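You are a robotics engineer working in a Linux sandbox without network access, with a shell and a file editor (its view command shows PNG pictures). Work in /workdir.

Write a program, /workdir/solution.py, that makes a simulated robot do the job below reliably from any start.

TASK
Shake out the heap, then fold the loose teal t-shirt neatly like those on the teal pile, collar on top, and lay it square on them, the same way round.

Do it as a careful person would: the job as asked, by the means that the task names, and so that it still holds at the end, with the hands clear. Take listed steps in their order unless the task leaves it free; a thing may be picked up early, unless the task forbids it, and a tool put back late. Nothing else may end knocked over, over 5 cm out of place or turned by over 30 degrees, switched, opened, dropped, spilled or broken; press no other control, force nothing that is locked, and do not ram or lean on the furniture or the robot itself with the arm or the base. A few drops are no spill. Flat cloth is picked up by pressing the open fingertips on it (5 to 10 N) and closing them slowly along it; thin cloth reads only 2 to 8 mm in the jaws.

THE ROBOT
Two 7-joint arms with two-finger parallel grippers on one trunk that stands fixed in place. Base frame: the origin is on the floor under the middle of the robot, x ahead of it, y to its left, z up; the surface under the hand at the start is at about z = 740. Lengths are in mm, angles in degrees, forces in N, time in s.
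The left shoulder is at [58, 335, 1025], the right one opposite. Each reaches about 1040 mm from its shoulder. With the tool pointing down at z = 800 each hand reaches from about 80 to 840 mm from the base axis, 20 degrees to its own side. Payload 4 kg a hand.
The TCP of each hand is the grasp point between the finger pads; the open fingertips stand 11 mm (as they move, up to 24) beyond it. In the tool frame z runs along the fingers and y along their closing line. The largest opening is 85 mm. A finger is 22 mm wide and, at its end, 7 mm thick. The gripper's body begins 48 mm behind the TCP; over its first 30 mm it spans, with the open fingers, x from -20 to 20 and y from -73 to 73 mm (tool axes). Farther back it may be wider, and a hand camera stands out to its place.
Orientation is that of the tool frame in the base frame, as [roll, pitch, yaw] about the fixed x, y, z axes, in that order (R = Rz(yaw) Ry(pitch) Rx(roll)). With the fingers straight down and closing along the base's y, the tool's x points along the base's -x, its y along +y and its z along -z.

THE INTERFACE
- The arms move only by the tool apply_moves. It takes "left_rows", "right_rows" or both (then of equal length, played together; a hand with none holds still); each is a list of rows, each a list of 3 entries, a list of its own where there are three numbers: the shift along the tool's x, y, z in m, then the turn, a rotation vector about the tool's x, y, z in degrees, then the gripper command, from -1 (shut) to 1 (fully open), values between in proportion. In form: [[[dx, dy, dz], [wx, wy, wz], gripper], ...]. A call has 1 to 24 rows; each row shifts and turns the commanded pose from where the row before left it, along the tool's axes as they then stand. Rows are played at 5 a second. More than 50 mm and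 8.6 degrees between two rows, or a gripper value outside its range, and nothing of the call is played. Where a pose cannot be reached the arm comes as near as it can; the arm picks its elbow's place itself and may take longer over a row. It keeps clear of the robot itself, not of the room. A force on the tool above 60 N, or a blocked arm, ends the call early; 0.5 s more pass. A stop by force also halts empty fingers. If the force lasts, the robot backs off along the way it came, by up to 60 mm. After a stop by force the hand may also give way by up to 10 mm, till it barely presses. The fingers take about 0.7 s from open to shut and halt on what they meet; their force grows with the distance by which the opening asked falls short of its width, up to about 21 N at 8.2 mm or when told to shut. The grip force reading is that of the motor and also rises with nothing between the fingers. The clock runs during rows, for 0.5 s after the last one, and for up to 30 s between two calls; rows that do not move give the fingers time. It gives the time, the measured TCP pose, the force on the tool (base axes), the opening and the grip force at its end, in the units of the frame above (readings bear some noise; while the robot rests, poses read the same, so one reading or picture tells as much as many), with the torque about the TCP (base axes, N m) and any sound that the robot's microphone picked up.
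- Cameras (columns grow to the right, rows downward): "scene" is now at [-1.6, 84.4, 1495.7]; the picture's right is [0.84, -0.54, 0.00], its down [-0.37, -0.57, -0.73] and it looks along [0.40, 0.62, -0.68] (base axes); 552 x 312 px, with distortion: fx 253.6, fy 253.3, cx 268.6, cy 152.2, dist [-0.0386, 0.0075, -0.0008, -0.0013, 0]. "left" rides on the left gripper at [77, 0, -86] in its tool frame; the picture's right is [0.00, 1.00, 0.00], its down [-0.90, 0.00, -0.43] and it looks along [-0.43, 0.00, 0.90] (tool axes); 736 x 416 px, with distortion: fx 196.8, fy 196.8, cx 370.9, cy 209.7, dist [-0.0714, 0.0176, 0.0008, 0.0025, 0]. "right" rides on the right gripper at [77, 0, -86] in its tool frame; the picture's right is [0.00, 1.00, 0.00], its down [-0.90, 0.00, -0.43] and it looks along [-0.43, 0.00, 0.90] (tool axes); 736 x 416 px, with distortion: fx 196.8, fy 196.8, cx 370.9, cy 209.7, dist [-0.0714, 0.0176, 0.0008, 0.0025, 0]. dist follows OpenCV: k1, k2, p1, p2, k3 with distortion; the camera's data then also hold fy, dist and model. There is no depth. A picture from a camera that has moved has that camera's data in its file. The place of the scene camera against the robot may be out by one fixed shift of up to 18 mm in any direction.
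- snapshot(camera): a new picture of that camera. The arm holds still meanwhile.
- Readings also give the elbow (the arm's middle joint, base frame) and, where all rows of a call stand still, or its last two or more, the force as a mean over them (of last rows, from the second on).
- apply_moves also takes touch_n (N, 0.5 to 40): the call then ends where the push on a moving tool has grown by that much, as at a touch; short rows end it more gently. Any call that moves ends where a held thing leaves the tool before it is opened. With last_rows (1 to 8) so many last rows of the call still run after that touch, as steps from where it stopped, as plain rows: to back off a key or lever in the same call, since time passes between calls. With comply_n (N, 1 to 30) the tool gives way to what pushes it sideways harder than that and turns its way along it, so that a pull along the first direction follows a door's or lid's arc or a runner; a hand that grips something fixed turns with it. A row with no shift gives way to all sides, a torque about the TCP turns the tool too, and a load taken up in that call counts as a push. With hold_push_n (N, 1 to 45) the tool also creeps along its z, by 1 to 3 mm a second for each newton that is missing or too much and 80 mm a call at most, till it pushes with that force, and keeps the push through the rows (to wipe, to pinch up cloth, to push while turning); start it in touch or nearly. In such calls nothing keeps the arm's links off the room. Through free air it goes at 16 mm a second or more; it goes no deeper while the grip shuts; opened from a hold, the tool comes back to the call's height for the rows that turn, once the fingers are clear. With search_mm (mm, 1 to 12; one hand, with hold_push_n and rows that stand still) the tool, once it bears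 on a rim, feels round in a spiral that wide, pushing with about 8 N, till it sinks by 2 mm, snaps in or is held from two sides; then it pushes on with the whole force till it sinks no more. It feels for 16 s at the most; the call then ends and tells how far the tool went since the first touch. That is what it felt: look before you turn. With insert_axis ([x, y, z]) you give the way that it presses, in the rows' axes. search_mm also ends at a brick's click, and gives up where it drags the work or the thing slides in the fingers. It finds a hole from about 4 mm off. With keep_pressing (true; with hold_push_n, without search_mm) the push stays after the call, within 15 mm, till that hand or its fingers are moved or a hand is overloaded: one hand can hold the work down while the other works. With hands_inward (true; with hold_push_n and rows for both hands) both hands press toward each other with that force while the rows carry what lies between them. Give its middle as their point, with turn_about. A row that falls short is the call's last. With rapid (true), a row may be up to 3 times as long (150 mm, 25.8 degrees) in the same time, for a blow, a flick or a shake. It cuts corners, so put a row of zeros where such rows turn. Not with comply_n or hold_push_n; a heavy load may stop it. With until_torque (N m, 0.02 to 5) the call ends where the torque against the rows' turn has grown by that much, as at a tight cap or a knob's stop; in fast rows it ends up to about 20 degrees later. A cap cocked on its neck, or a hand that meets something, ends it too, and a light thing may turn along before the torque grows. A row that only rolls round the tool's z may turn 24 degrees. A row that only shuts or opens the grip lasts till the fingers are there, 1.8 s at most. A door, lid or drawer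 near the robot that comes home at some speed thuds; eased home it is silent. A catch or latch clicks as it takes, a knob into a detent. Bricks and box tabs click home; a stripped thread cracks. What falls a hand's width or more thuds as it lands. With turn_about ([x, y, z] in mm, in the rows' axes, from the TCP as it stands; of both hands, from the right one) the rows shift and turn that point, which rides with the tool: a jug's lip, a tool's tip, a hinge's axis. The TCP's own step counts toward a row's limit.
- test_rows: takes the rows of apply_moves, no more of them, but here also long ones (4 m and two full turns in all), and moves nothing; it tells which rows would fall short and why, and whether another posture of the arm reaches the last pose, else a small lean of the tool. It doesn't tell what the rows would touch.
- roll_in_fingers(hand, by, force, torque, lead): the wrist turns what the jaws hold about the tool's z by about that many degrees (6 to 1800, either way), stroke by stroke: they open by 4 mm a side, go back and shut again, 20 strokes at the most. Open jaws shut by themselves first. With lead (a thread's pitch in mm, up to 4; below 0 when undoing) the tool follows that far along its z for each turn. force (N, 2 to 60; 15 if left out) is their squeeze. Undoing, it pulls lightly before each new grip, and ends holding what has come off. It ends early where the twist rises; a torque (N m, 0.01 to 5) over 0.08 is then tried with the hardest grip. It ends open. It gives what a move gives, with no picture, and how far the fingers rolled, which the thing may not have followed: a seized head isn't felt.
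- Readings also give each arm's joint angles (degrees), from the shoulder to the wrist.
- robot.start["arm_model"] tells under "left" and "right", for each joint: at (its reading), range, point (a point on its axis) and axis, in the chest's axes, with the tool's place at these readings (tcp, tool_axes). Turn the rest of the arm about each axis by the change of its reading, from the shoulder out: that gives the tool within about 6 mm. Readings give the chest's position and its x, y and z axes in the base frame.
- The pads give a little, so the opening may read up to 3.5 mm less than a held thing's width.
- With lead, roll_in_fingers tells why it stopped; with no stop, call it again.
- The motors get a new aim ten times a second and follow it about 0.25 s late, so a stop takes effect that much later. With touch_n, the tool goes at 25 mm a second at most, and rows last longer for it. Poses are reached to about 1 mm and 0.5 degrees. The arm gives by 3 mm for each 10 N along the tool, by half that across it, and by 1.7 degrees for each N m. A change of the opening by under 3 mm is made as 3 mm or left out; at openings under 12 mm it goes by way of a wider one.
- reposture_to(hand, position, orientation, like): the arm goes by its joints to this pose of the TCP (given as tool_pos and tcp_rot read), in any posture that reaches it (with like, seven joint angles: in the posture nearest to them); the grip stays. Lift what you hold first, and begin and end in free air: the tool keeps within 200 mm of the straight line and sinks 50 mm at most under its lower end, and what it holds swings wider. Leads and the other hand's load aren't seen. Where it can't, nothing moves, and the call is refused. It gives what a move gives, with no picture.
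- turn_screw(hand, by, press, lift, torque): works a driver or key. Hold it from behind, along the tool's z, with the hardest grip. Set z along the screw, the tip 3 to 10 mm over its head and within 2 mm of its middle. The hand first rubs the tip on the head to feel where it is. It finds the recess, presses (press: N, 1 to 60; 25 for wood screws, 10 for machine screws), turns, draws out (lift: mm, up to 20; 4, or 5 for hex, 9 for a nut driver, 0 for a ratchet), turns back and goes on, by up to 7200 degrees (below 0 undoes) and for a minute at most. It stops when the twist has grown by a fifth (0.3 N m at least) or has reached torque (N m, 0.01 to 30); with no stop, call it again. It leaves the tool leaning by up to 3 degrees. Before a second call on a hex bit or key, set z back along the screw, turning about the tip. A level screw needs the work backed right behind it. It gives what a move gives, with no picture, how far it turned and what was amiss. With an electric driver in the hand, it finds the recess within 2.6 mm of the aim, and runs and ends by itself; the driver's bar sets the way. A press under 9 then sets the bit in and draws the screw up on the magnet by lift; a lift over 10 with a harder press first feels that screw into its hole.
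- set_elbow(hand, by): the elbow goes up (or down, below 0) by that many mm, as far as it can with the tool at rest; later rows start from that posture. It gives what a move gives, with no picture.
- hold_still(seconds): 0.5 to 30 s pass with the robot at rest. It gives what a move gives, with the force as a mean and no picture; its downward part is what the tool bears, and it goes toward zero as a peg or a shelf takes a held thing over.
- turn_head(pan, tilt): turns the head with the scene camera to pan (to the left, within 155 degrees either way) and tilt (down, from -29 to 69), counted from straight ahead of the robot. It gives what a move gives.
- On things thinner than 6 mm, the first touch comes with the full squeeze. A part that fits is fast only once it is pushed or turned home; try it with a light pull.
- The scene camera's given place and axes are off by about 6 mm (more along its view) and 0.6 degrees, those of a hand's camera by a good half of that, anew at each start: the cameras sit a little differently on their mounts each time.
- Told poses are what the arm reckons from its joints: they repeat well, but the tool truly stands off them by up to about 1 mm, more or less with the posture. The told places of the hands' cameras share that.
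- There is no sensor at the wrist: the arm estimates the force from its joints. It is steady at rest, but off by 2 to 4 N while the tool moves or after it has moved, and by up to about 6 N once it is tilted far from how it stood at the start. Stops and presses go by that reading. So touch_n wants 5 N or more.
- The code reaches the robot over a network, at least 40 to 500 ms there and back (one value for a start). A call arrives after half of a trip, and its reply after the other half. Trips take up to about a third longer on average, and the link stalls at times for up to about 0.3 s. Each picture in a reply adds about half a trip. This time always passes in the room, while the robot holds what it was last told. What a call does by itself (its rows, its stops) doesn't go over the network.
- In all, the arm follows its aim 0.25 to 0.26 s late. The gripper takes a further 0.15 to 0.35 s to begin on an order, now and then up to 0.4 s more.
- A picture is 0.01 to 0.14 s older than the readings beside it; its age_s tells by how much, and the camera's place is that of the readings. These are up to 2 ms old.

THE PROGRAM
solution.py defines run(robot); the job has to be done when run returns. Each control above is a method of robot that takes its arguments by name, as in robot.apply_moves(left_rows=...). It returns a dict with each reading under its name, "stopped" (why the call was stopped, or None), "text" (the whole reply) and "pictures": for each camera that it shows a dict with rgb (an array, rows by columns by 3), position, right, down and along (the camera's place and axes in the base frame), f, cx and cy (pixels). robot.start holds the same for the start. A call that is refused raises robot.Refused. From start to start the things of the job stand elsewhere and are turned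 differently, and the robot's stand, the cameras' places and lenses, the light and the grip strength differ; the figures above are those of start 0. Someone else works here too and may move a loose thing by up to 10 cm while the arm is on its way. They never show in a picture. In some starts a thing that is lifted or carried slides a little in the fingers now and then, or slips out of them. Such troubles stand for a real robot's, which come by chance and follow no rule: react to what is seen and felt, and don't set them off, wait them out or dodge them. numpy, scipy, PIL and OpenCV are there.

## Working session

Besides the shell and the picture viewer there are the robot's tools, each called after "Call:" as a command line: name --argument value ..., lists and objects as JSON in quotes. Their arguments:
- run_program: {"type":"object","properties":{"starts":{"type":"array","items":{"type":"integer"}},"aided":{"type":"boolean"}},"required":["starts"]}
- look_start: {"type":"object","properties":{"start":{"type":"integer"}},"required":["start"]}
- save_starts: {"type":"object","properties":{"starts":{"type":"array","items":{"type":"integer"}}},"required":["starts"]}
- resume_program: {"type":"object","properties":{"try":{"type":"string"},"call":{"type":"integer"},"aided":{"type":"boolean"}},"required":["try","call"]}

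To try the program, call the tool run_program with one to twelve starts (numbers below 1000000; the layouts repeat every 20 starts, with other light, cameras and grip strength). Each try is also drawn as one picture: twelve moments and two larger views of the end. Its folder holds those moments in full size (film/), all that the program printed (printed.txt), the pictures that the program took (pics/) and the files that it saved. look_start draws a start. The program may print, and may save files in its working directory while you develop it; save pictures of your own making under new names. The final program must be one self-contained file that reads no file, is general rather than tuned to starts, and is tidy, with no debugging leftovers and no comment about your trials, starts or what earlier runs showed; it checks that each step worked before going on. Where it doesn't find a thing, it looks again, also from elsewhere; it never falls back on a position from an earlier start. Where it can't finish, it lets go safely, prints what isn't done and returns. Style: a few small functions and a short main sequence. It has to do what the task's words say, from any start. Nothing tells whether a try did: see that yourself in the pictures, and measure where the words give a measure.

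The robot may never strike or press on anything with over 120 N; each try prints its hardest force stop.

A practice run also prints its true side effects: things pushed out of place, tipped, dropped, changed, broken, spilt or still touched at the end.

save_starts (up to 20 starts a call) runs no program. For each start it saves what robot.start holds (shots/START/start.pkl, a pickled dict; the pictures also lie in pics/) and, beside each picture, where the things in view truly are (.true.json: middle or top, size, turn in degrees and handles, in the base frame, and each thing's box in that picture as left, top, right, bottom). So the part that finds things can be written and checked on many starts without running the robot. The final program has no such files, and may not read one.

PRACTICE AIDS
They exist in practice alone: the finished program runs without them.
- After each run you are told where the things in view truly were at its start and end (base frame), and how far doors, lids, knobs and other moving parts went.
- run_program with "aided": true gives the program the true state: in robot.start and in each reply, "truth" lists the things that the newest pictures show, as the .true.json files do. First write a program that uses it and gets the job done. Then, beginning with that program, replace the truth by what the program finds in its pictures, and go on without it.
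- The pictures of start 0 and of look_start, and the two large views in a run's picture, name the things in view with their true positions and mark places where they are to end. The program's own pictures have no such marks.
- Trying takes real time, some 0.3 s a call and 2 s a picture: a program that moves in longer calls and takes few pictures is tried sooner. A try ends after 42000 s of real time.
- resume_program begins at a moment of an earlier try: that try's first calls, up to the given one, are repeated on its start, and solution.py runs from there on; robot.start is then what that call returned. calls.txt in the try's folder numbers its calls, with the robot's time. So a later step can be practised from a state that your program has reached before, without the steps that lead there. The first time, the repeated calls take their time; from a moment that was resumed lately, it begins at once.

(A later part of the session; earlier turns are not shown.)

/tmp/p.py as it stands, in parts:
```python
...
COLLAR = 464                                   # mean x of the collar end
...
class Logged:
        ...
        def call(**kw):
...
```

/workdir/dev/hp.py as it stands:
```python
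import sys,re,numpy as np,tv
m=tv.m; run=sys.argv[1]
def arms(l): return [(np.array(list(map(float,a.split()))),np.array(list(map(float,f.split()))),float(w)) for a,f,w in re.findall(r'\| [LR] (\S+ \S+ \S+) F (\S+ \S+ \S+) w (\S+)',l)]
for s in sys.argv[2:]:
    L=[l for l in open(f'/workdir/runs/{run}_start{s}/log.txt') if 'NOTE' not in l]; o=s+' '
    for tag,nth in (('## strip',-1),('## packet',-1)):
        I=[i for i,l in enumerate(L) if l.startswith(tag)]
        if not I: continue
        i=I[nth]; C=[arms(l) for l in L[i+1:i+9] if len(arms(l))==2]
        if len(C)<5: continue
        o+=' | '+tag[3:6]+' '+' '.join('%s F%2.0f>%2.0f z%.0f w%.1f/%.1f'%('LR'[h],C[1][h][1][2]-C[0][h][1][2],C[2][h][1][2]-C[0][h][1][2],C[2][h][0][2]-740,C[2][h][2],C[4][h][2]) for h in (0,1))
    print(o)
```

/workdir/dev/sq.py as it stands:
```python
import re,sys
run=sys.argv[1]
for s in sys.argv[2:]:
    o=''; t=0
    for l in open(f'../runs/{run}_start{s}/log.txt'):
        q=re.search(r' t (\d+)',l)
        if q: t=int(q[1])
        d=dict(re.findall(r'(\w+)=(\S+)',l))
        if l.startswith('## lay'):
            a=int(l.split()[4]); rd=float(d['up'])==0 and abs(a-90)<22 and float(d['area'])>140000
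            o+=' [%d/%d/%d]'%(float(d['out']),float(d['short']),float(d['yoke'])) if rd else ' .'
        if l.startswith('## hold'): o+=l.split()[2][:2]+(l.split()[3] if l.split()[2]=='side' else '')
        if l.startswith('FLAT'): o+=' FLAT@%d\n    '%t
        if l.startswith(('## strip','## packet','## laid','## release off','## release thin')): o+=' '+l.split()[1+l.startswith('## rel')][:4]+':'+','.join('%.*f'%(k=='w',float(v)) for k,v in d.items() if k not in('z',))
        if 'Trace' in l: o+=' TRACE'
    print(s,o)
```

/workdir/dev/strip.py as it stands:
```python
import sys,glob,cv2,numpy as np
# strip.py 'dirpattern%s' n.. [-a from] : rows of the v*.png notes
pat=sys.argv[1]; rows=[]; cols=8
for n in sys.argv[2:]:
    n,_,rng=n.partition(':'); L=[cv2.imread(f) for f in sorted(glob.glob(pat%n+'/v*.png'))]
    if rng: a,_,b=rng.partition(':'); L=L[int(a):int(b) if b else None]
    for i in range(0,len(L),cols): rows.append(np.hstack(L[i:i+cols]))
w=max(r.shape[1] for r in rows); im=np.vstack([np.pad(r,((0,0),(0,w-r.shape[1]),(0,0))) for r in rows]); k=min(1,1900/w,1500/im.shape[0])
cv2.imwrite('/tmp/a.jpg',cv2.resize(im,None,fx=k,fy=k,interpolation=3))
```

View /tmp/a.jpg

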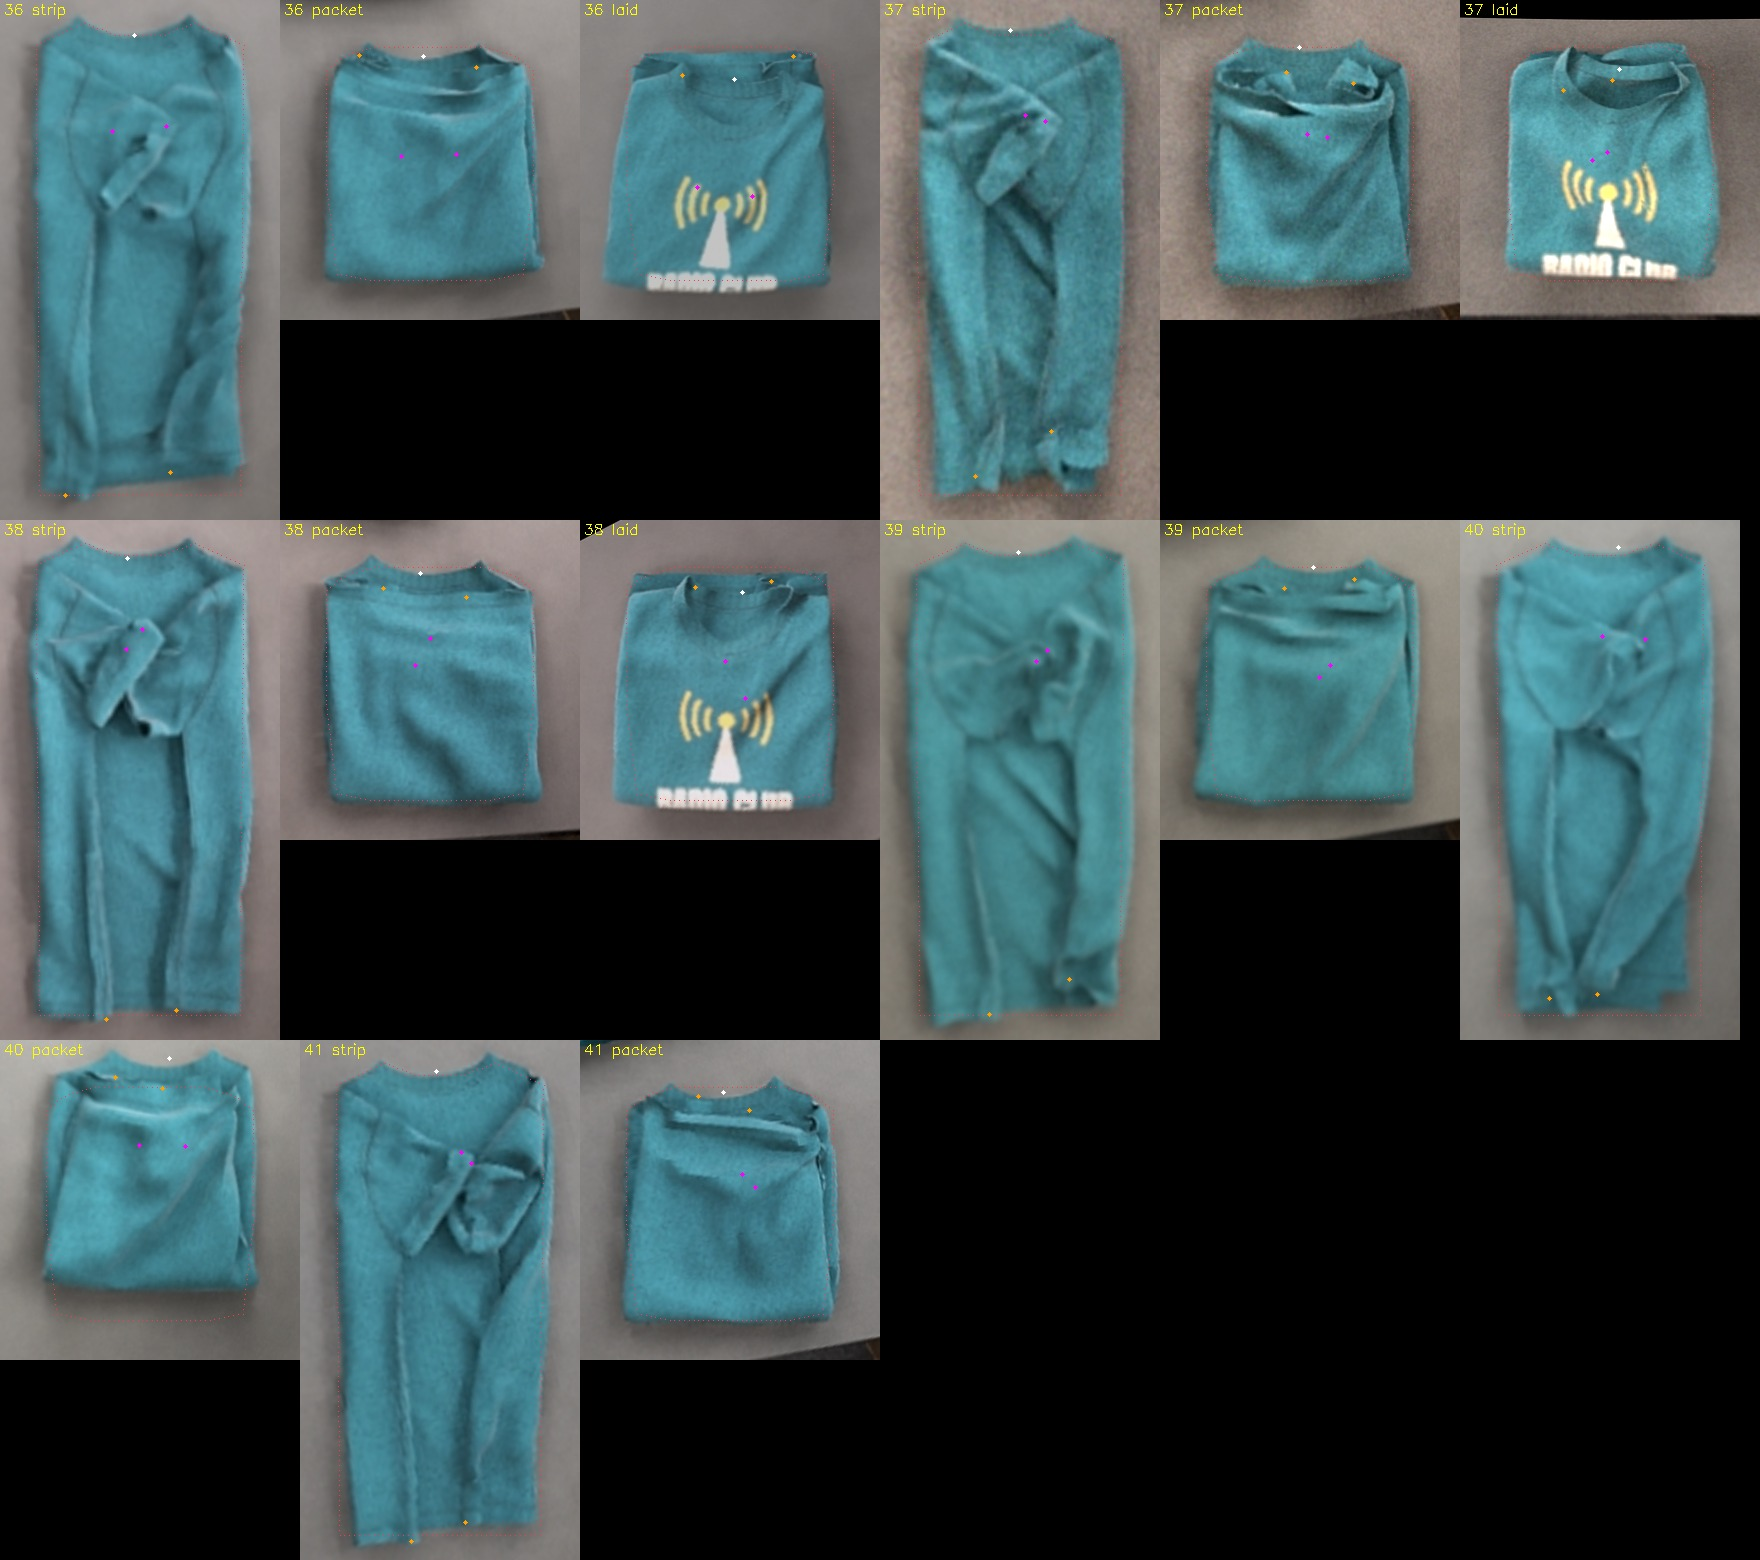

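```bash
cd /workdir/dev; K=1 python fin.py 014 strip,packet,laid 42 43 44 45 47; for s in 39 41; do echo == $s; grep -B4 -A12 -m1 '## release off' ../runs/014_start$s/log.txt | sed 's/ q [-0-9 ]*//g' | cut -c1-200; done
```

```text
== 39
c141  8 real 77 dt 2.4 t 327 | L 591 -68 980 F 0 2 -2 w 6.1| R 440 -54 981 F 1 -1 0 w 4.9
c142  18 real 160 dt 4.7 t 332 | L 302 430 1019 F -1 0 -1 w 6.1| R 292 279 1024 F 1 0 0 w 3.4
c143  13 real 136 dt 3.7 t 335 | L 536 429 827 F -1 0 0 w 6.1| R 532 276 825 F -2 -1 0 w 3.4
c144 snap truth ['536 399 816', '511 298 814', '459 370 790', '441 362 789'] neck 517 424 799 open 0.26 top 839.0 pile 454 353 771 4.0 pile 467 358 750 2.0 
## release off  [] off=32.55 sighted=11.92
c145  9 real 100 dt 3.0 t 338 | L 297 397 1023 F 0 -1 -2 w 5.3| R 305 247 1026 F -1 0 -1 w 3.4
c146  13 real 113 dt 3.6 t 342 | L 525 427 826 F 0 1 1 w 5.3| R 540 276 822 F 1 0 0 w 3.4
c147 snap truth ['528 397 813', '527 299 818', '448 335 791', '419 337 786'] neck 506 421 804 open 0.27 top 833.0 pile 454 353 771 4.0 pile 467 358 750 2.0 
## release off  [] off=20.46
## release  ['525 426', '546 283', '100 4'] h=61.46
c148  8 real 83 dt 3.2 t 345 | L 576 499 948 F 0 0 -1 w 47.9| R 591 209 946 F -1 0 0 w 47.9
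c149  10 real 6 dt 2.7 t 348 | L 429 352 1080 F 2 0 -1 w 85.1| R 518 -130 981 F 0 0 0 w 85.1
c150 snap truth ['554 396 792', '555 336 802', '448 335 792', '419 337 786'] neck 511 422 804 open 0.29 top 832.0 pile 454 353 771 4.0 pile 467 358 750 2.0 
c151  10 real 9 dt 2.9 t 351 | L 471 198 801 F 1 -1 0 w 85.1
c152  2 real 6 dt 2.6 t 353 | L 469 197 753 F 1 -1 -1 w 85.1
c153  20 real 127 dt 5.5 t 359 | L 445 625 751 F -2 0 0 w 85.1
c154  1 real 21 dt 0.9 t 360 | L 442 590 751 F 0 1 0 w 85.1
== 41
c109  8 real 133 dt 2.4 t 261 | L 576 -65 973 F 0 3 -1 w 5.6| R 426 -46 974 F 0 -1 0 w 5.2
c110  18 real 195 dt 4.6 t 266 | L 287 391 1016 F 1 1 0 w 5.6| R 306 246 1017 F -1 -1 1 w 5.2
c111  13 real 147 dt 3.6 t 270 | L 508 442 827 F 0 1 1 w 5.6| R 533 290 826 F -2 1 -1 w 5.2
c112 snap truth ['521 389 815', '514 313 806', '439 328 788', '443 371 796'] neck 475 430 807 open 0.25 top 834.0 pile 452 351 771 17.0 pile 464 363 750 15.0 
## release off  [] off=13.97 sighted=11.25
c113  8 real 143 dt 2.9 t 272 | L 287 381 1015 F 0 3 -3 w 5.6| R 316 235 1018 F 0 -1 0 w 5.2
c114  13 real 170 dt 3.6 t 276 | L 504 439 826 F -1 3 1 w 5.6| R 536 293 825 F -1 -1 1 w 5.2
c115 snap truth ['518 387 815', '516 312 802', '428 315 787', '431 361 795'] neck 466 428 808 open 0.25 top 833.0 pile 461 352 771 16.0 pile 464 363 750 15.0 
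## release off  [] off=8.46
## release  ['504 437', '542 301', '97 26'] h=61.96
c116  8 real 111 dt 4.0 t 280 | L 552 522 948 F -1 1 1 w 48.4| R 584 237 946 F -2 1 0 w 47.6
c117  10 real 8 dt 3.6 t 284 | L 426 352 1080 F -1 2 -2 w 85.2| R 520 -129 981 F -2 0 0 w 85.2
c118 snap truth ['538 390 797', '571 348 805', '428 315 787', '431 361 794'] neck 465 430 809 open 0.29 top 833.0 pile 461 352 771 16.0 pile 464 363 750 15.0 
c119  9 real 6 dt 3.0 t 287 | L 497 201 804 F 1 1 1 w 85.2
c120  2 real 7 dt 2.7 t 289 | L 498 203 756 F 1 1 -1 w 85.2
c121  24 real 212 dt 6.3 t 296 | L 420 712 758 F 2 0 -1 w 85.2
c122  1 real 29 dt 1.1 t 297 | L 409 679 758 F 1 2 0 w 85.2
```

View /tmp/a.jpg

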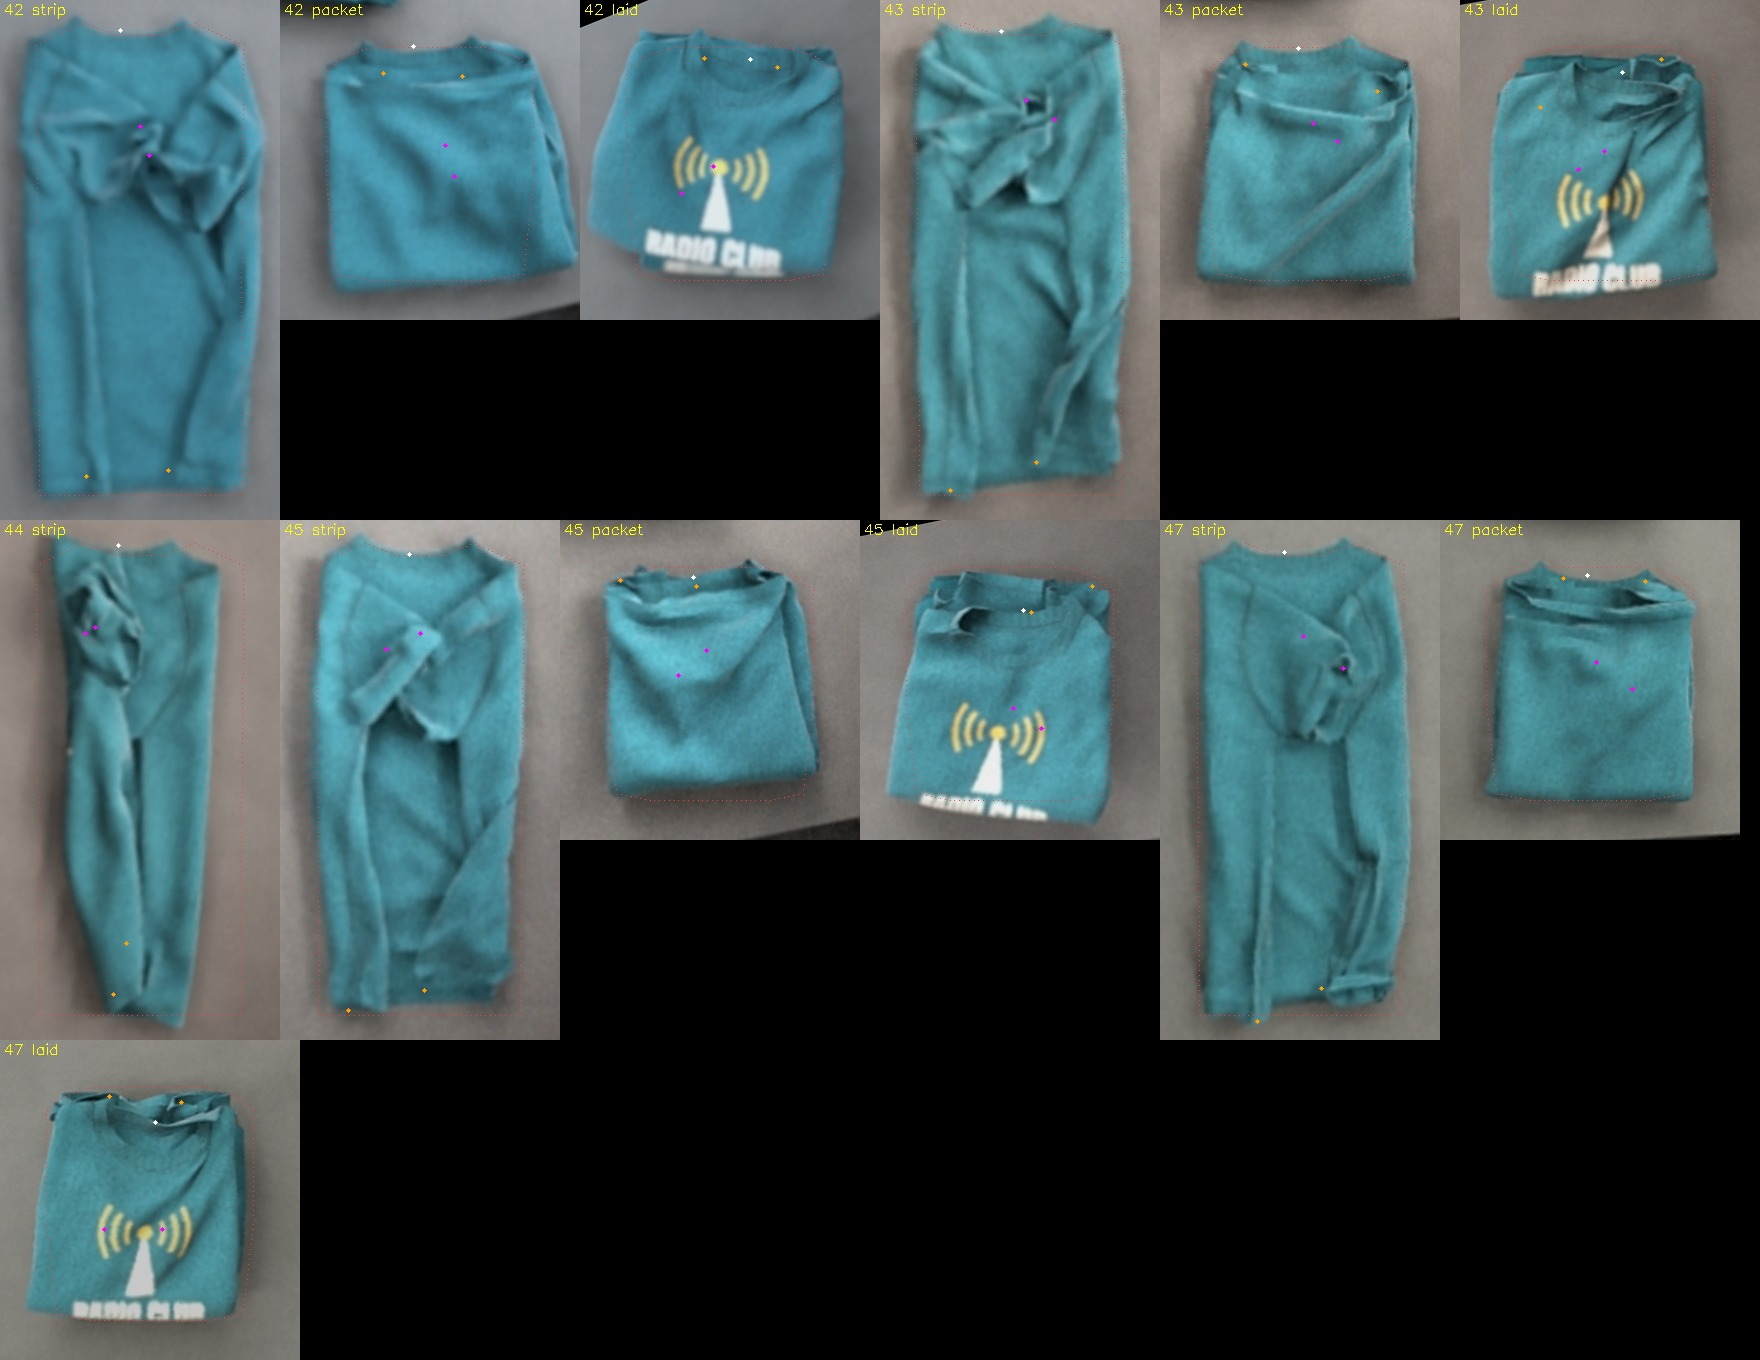

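```bash
cd /workdir/dev; python hp.py 014 36 37 38 39 40 41 42 43 45 47; cat > raw.py <<'E'
# raw.py RUN s:call.. : pictures by call number, cropped round the middle
import sys,glob,cv2,numpy as np
R=[]
for a in sys.argv[2:]:
    s,c=a.split(':'); f=glob.glob(f'../runs/{sys.argv[1]}_start{s}/pics/{int(c):03d}_*.png')[0]; im=cv2.imread(f)
    im=cv2.resize(im[110:240,130:300],(476,364)) if 'scene' in f else im[20:384,130:606]
    im=im.copy(); cv2.putText(im,a,(3,14),0,.5,(0,255,255)); R.append(im)
R+=[R[0]*0]*(-len(R)%4); cv2.imwrite('/tmp/a.jpg',np.vstack([np.hstack(R[i:i+4]) for i in range(0,len(R),4)]))
E
ls ../runs/014_start39/pics | tail -12 | grep png | tr '\n' ' '; ls ../runs/014_start41/pics | tail -12| grep png | tr '\n' ' '; grep -A40 '## packet' ../runs/014_start40/log.txt | sed 's/ q [-0-9 ]*//g' | cut -c1-190 | head -34
```

```text
36  | str L F 1> 5 z27 w4.3/4.1 R F 1> 9 z28 w4.9/4.9 | pac L F 1>11 z31 w7.3/6.5 R F 0> 5 z32 w6.5/5.9
37  | str L F 3> 6 z30 w3.8/3.5 R F 1> 6 z28 w4.5/3.8 | pac L F 3> 8 z29 w2.6/2.6 R F 0> 5 z32 w6.1/3.8
38  | str L F-1> 4 z26 w6.4/4.4 R F 0> 5 z27 w4.4/4.4 | pac L F 1> 7 z30 w5.5/4.8 R F 1> 4 z31 w6.8/6.4
39  | str L F 0> 3 z28 w4.6/4.2 R F-1> 5 z27 w4.6/4.2 | pac L F 1> 9 z30 w6.8/6.1 R F 0> 6 z31 w5.3/4.9
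40  | str L F-1> 5 z27 w4.4/3.5 R F 0> 5 z28 w3.5/3.3
41  | str L F-1> 3 z27 w3.6/3.2 R F 1> 6 z29 w4.0/4.0 | pac L F 3> 9 z31 w6.0/5.6 R F 2> 7 z31 w6.0/5.2
42  | str L F-1> 4 z28 w3.2/3.2 R F 2> 6 z28 w4.4/4.0 | pac L F-3> 8 z30 w6.0/5.6 R F 0> 6 z32 w6.8/6.4
43  | str L F 1> 5 z28 w4.8/4.4 R F 1> 6 z27 w3.9/3.9 | pac L F 1>10 z31 w5.3/3.9 R F 1> 6 z30 w5.3/4.4
45  | str L F 1> 6 z28 w5.3/4.7 R F 0> 6 z28 w4.7/4.3 | pac L F 2>10 z30 w4.7/4.3 R F-1> 8 z32 w6.5/5.9
47  | str L F 2> 6 z28 w6.8/6.5 R F 1> 9 z28 w5.9/5.9 | pac L F 2>10 z30 w17.6/7.2 R F 1> 7 z31 w6.5/6.5
182_scene.png 185_left.png 193_left.png 195_left.png 197_left.png 199_left.png 146_scene.png 149_left.png 157_left.png 159_left.png 161_left.png 163_left.png ## packet 558 96 94  z=12.00 out=17.18 length=208.03 width=215.36
c144  10 real 10 dt 3.6 t 345 | L 457 839 1078 F -2 1 1 w 85.1| R 521 -131 980 F 0 0 -1 w 84.7
c145 snap truth ['563 208 745', '515 216 760', '590 152 761', '544 150 745'] neck 568 239 742 open 0.28 top 782.0 pile 480 846 771 22.0 pile 488 856 750 19.0 
## pile 482 846 22  z=33.00 error=7.99
c146  12 real 13 dt 4.0 t 349 | L 425 989 809 F 0 0 1 w 85.1
c147  2 real 7 dt 2.5 t 351 | L 427 986 760 F 1 2 2 w 85.1
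c148  24 real 33 dt 5.4 t 357 | L 542 487 756 F -2 4 3 w 85.1
c149  1 real 17 dt 0.9 t 358 | L 540 466 755 F -1 4 2 w 85.1
c150  1 real 3 dt 1.0 t 359 | L 549 500 755 F 0 1 2 w 85.1
c151  3 real 4 dt 1.9 t 360 | L 549 500 893 F -2 3 3 w 85.1
c152  7 real 4 dt 2.0 t 362 | L 484 355 1082 F -1 2 3 w 85.1| R 520 -130 980 F 1 1 -2 w 84.7
c153 snap truth ['563 207 745', '516 216 761', '590 152 761', '544 150 745'] neck 567 232 742 open 0.28 top 782.0 pile 502 355 771 -18.0 pile 513 354 750 -20.0 
c154  3 real 7 dt 2.2 t 365 | L 470 521 1249 F 0 1 2 w 85.1| R 520 -130 981 F 1 0 -2 w 84.7
c155 snap truth ['563 207 745', '516 216 761', '590 152 761', '544 150 745'] neck 567 232 742 open 0.28 top 782.0 
c156  3 real 5 dt 2.1 t 367 | L 419 679 1202 F -1 0 0 w 85.1| R 519 -130 980 F 1 0 -1 w 84.7
c157 snap truth ['563 207 745', '516 216 761', '590 152 761', '544 150 745'] neck 567 232 742 open 0.28 top 782.0 
c158  5 real 6 dt 1.8 t 369 | L 518 299 1252 F 2 1 3 w 85.1| R 520 -130 981 F 0 0 -1 w 84.7
c159 snap truth ['563 207 745', '516 216 761', '590 152 761', '544 150 745'] neck 567 232 742 open 0.28 top 782.0 
c160  13 real 7 dt 3.6 t 372 | L 472 202 805 F 0 1 2 w 85.1
c161  2 real 51 dt 2.5 t 375 | L 470 205 758 F 1 1 7 w 85.1
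c162  24 real 225 dt 5.4 t 380 | L 530 723 756 F 0 -2 1 w 85.1
c163  1 real 25 dt 0.8 t 381 | L 526 744 756 F 2 -2 2 w 85.1
c164  1 real 36 dt 1.5 t 382 | L 538 714 755 F 0 2 3 w 85.1
c165  3 real 25 dt 2.0 t 384 | L 538 714 895 F 0 2 2 w 85.1
c166  7 real 5 dt 2.0 t 386 | L 456 849 1080 F 1 1 1 w 85.1| R 521 -131 980 F 0 0 -1 w 84.7
c167 snap truth ['574 556 741', '560 712 749', '592 356 745', '547 377 757'] neck 565 287 742 open 0.45 top 779.0 pile 471 848 771 23.0 pile 479 850 750 25.0 
c168  5 real 8 dt 2.5 t 389 | L 469 520 1249 F 0 0 3 w 85.1| R 520 -129 981 F 0 1 -2 w 84.7
c169 snap truth ['574 556 741', '560 712 749', '592 356 745', '547 377 757'] neck 565 287 742 open 0.45 top 779.0 
## pile 463 825 21  z=55.00 error=28.00
## release  ['470 521', '520 -129', '0 0'] h=498.81
```

```bash
cd /workdir/dev; ls ../runs/014_start39/pics | grep png | tail -9 | tr '\n' ' '; echo;  ls ../runs/014_start41/pics | grep png | tail -9 | tr '\n' ' '; echo; grep -A14 '## strip' ../runs/014_start40/log.txt | sed 's/ q [-0-9 ]*//g' | cut -c1-170; grep -h '## collar' ../runs/014_start*/log.txt; python strip.py ../runs/014_start%s 44:10 40:11:17 46:4
```

```text
168_scene.png 170_left.png 179_scene.png 182_scene.png 185_left.png 193_left.png 195_left.png 197_left.png 199_left.png 
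132_scene.png 134_left.png 143_scene.png 146_scene.png 149_left.png 157_left.png 159_left.png 161_left.png 163_left.png 
## strip 507 -25 81  z=5.00 out=6.00 width=211.48 hemwidth=163.81 hem=8.24
c132  10 real 9 dt 3.6 t 320 | L 578 -13 801 F 1 2 3 w 58.3| R 436 -8 799 F 0 -1 0 w 58.3
c133  3 real 21 dt 1.2 t 322 | L 581 -10 769 F 0 2 2 w 58.3| R 438 -7 770 F 0 -1 0 w 58.3
c134  7 real 108 dt 3.1 t 325 | L 586 16 767 F 0 -1 8 w 4.4| R 441 21 768 F 0 -3 5 w 3.5
c135  1 real 30 dt 0.7 t 325 | L 585 17 788 F 2 1 2 w 4.0| R 442 21 791 F 1 0 -1 w 3.3
c136  10 real 109 dt 3.5 t 329 | L 537 -249 786 F -3 2 4 w 3.5| R 402 -263 791 F 0 0 -1 w 3.3
c137  7 real 95 dt 2.9 t 332 | L 571 -67 933 F -1 2 2 w 3.5| R 431 -65 942 F 0 -2 -1 w 3.3
c138 snap truth ['495 -19 905', '450 -68 923', '564 81 771', '522 93 748'] neck 552 184 742 open 0.34 top 935.0 
## collar 464 -288 81  z=6.00 along=608.38 across=101.95 width=56.39
## collar 464 -288 81  z=6.00 along=21.45 across=-8.66 width=211.54
c139  8 real 114 dt 3.2 t 335 | L 614 135 785 F 0 -1 1 w 3.5| R 473 152 786 F 1 0 0 w 3.3
## release  ['610 132', '478 154', '16 99'] h=22.00
c140  8 real 89 dt 3.3 t 338 | L 622 256 907 F 0 1 2 w 48.4| R 482 135 908 F 0 0 -1 w 47.5
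c141  5 real 4 dt 1.7 t 340 | L 498 80 1082 F 1 2 2 w 85.1| R 520 -250 982 F 2 2 -1 w 84.7
c142 set_elbow 0 real 3 dt 1.3 t 341 | L 498 80 1081 F 1 2 1 w 85.1
## collar 486 -289 82  z=6.00 along=483.65 across=70.76 width=89.53
## collar 486 -289 82  z=6.00 along=8.54 across=1.87 width=206.05
## collar 497 -291 84  z=6.00 along=482.79 across=101.57 width=126.39
## collar 497 -291 84  z=6.00 along=-2.57 across=-5.42 width=194.94
## collar 522 -292 84  z=6.00 along=-7.65 across=10.33 width=208.56
## collar 459 -284 78  z=6.00 along=437.09 across=169.86 width=88.45
## collar 459 -284 78  z=6.00 along=-5.54 across=-6.35 width=212.44
## collar 464 -288 81  z=6.00 along=608.38 across=101.95 width=56.39
## collar 464 -288 81  z=6.00 along=21.45 across=-8.66 width=211.54
## collar 456 -283 78  z=6.00 along=516.94 across=166.10 width=116.26
## collar 456 -283 78  z=6.00 along=-4.10 across=8.71 width=213.58
## collar 521 -289 81  z=6.00 along=8.80 across=0.87 width=224.87
## collar 465 -289 81  z=6.00 along=13.95 across=-10.64 width=207.00
## collar 485 -291 84  z=6.00 along=509.37 across=70.94 width=62.81
## collar 485 -291 84  z=6.00 along=13.54 across=4.97 width=205.47
## collar 519 -291 84  z=6.00 along=-5.11 across=-10.67 width=196.78
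```

View /tmp/a.jpg

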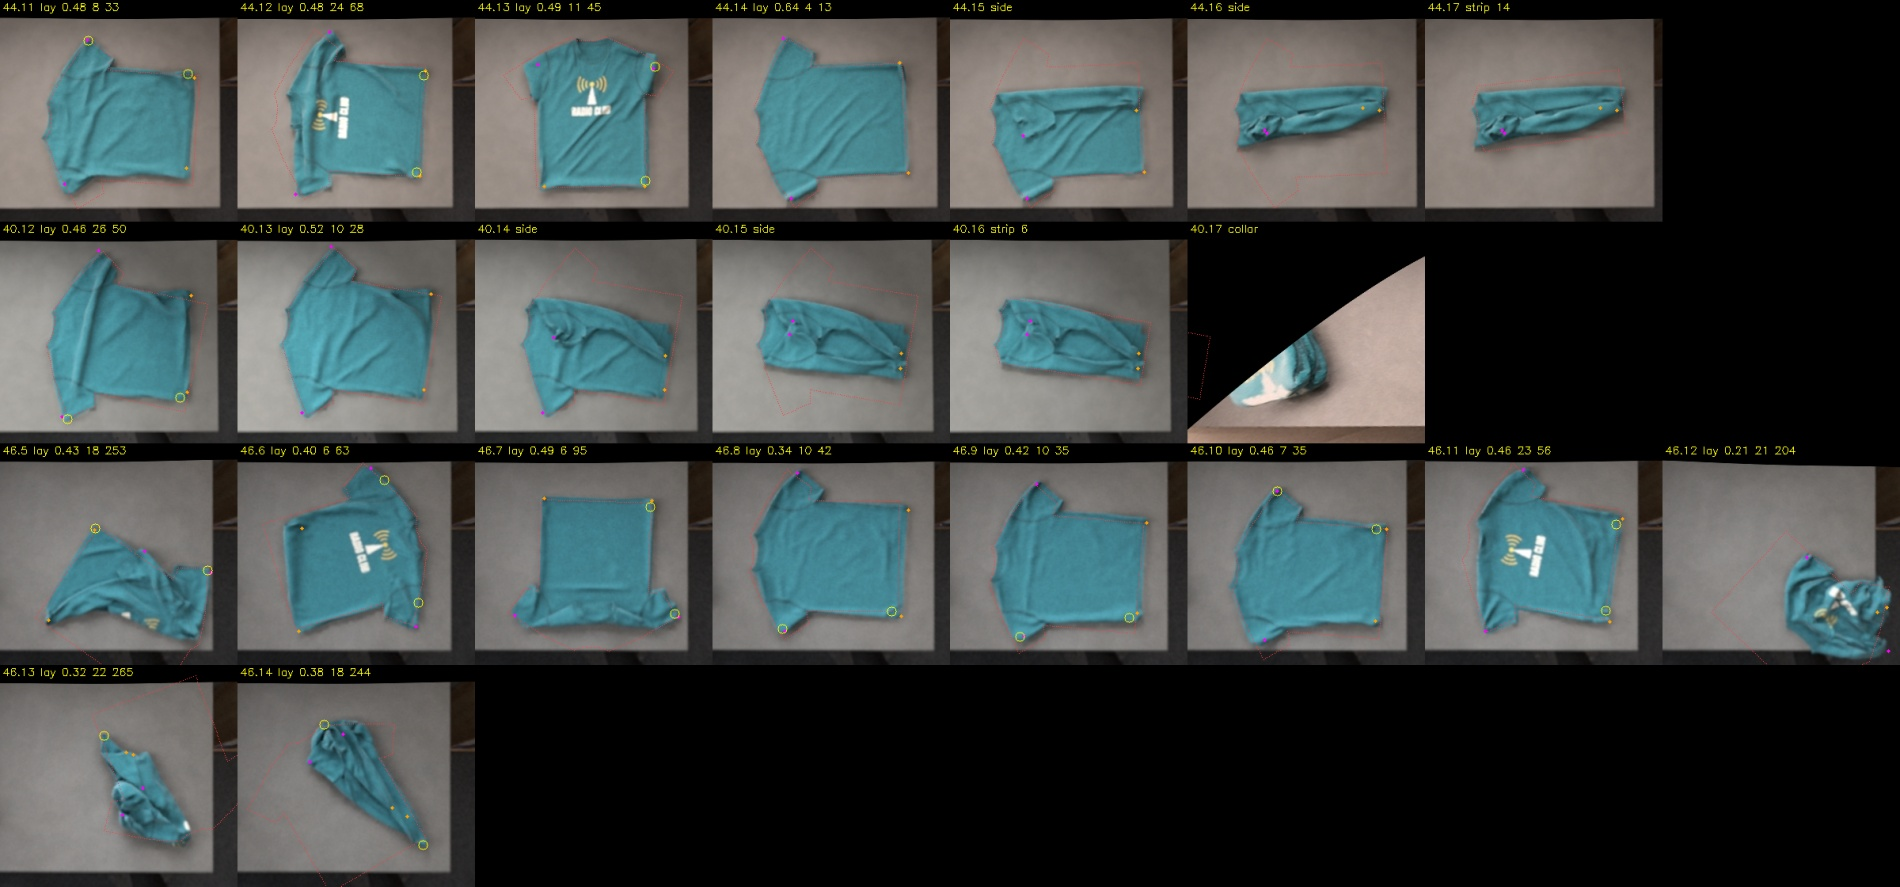

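```bash
cd /workdir/dev; f(){ sed 's/ q [-0-9 ]*//g' | cut -c1-170; }; grep -A13 -m1 '## side' ../runs/014_start44/log.txt | f; echo; grep -A16 -m1 '## hold hem' ../runs/014_start46/log.txt | f; echo; grep -h NOTE ../runs/014_start*/log.txt | cut -c1-110 | sed 's/row [0-9]*/row N/g' | sort | uniq -c | sort -rn | head; python raw.py 014 39:179 39:182 39:185 39:170 41:143 41:146 41:149 41:134
```

```text
## side 551 -1 92  z=5.00
c137  15 real 30 dt 4.7 t 331 | L 305 329 798 F -1 0 2 w 42.0| R 386 9 796 F 0 1 0 w 42.3
c138  3 real 40 dt 1.2 t 332 | L 303 329 768 F -2 2 1 w 42.3| R 386 9 766 F 1 1 1 w 42.3
c139  7 real 100 dt 2.1 t 334 | L 322 331 768 F -2 -1 10 w 3.5| R 406 10 766 F -4 1 4 w 3.2
c140  1 real 30 dt 0.8 t 335 | L 323 331 792 F 0 0 0 w 3.5| R 408 9 790 F 1 0 -2 w 3.2
c141  11 real 101 dt 3.1 t 338 | L 542 350 786 F 0 0 1 w 3.5| R 490 11 779 F 0 0 -1 w 3.2
## release  ['542 350', '490 11', '100 4'] h=22.00
c142  8 real 67 dt 2.6 t 340 | L 594 423 908 F -1 0 1 w 48.4| R 542 -57 901 F 0 0 -2 w 48.1
c143  7 real 44 dt 2.0 t 342 | L 480 229 1250 F 1 0 0 w 85.3| R 522 -129 982 F 1 1 0 w 85.3
c144 set_elbow 0 real 6 dt 1.6 t 344 | L 480 229 1250 F 0 0 2 w 85.3
   NOTE left hand out of reach, approached as far as the arm can: row 1
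c145 snap truth ['576 13 753', '583 65 753', '514 375 782', '504 368 755'] neck 526 459 742 open 0.36 top 803.0 
## side 551 -1 92  z=5.00
## strip 605 -4 97  z=5.00 out=14.39 width=147.01 hemwidth=97.43 hem=27.62

## hold hem  ['396 -2', '669 -33'] score=0.52 shrink=0.90 cost=12.03
c97  10 real 12 dt 4.0 t 257 | L 394 3 797 F -1 0 -1 w 42.5| R 667 -28 796 F 0 -2 1 w 42.5
c98  3 real 20 dt 1.4 t 258 | L 396 4 767 F 0 0 0 w 42.5| R 667 -28 767 F 2 0 -1 w 42.5
c99  7 real 93 dt 2.7 t 261 | L 398 24 768 F 0 -2 4 w 3.2| R 668 -9 768 F 2 -4 2 w 2.8
c100  1 real 68 dt 1.7 t 262 | L 397 25 791 F 1 1 0 w 3.2| R 668 -8 790 F 1 -2 1 w 2.8
c101  13 real 129 dt 3.8 t 266 | L 706 346 1269 F -1 -6 -2 w 3.2| R 702 27 1266 F 1 4 -2 w 2.8
c102  8 real 66 dt 2.4 t 269 | L 706 352 1270 F 0 -9 -2 w 3.2| R 704 24 1266 F 2 7 0 w 2.8
c103  16 real 121 dt 4.1 t 273 | L 371 357 772 F 1 -9 1 w 2.8| R 370 29 775 F 3 8 2 w 2.8
## release  ['364 354', '364 30', '-100 0'] h=9.00
c104  8 real 118 dt 3.6 t 276 | L 319 419 893 F 0 -30 0 w 48.5| R 315 -30 898 F 3 28 0 w 48.0
c105  11 real 93 dt 3.0 t 279 | L 479 231 1243 F 1 1 -1 w 85.2| R 522 -139 978 F 2 -1 -2 w 85.2
c106 set_elbow 0 real 13 dt 1.5 t 281 | L 479 231 1243 F -1 0 0 w 85.2
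   NOTE left hand out of reach, approached as far as the arm can: row 1
c107 snap truth ['406 -139 689', '390 -110 671', '563 113 744', '269 -144 736'] neck 307 128 743 open 0.44 top 795.0 
## lay 519 298 -133  score=0.21 out=21.18 short=204.40 yoke=191.54 area=63187.50 up=0.00
## hold heap  [] score=0.21
c108  6 real 7 dt 2.9 t 284 | L 393 27 898 F 0 0 0 w 44.8

     40    NOTE right hand out of reach, approached as far as the arm can: row N
     12    NOTE left hand out of reach, approached as far as the arm can: row N
      1    NOTE stops so far: 4 / stopped in row N (right hand): the arm was blocked (hand on the other arm); the comm
      1    NOTE stops so far: 3 / stopped in row N (right hand): the arm was blocked (hand on the other arm); the comm
      1    NOTE stops so far: 2 / stopped in row N (right hand): the arm was blocked (hand on the other arm); the comm
      1    NOTE stops so far: 1 / stopped in row N (right hand): the arm was blocked (hand on the other arm); the com
```

View /tmp/a.jpg

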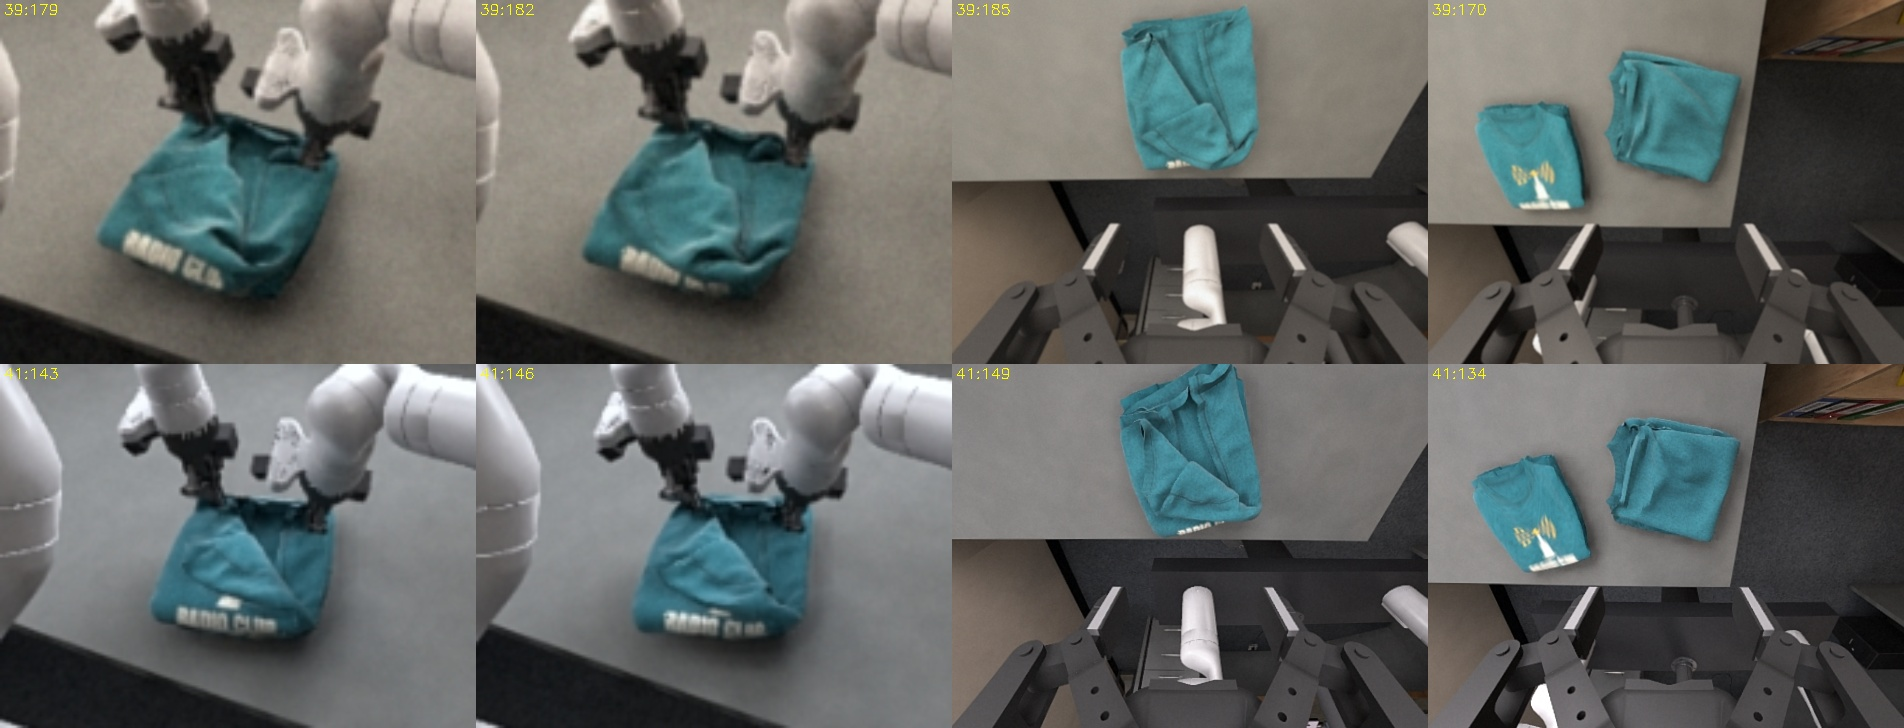

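```bash
cd /workdir/dev
grep -l 'was blocked' ../runs/014_start*/log.txt; python strip.py ../runs/014_start%s 37:5:11 38:6:11 43:5:10 45:5:11 40:4:9 44:6:12
```

```text
../runs/014_start44/log.txt
```

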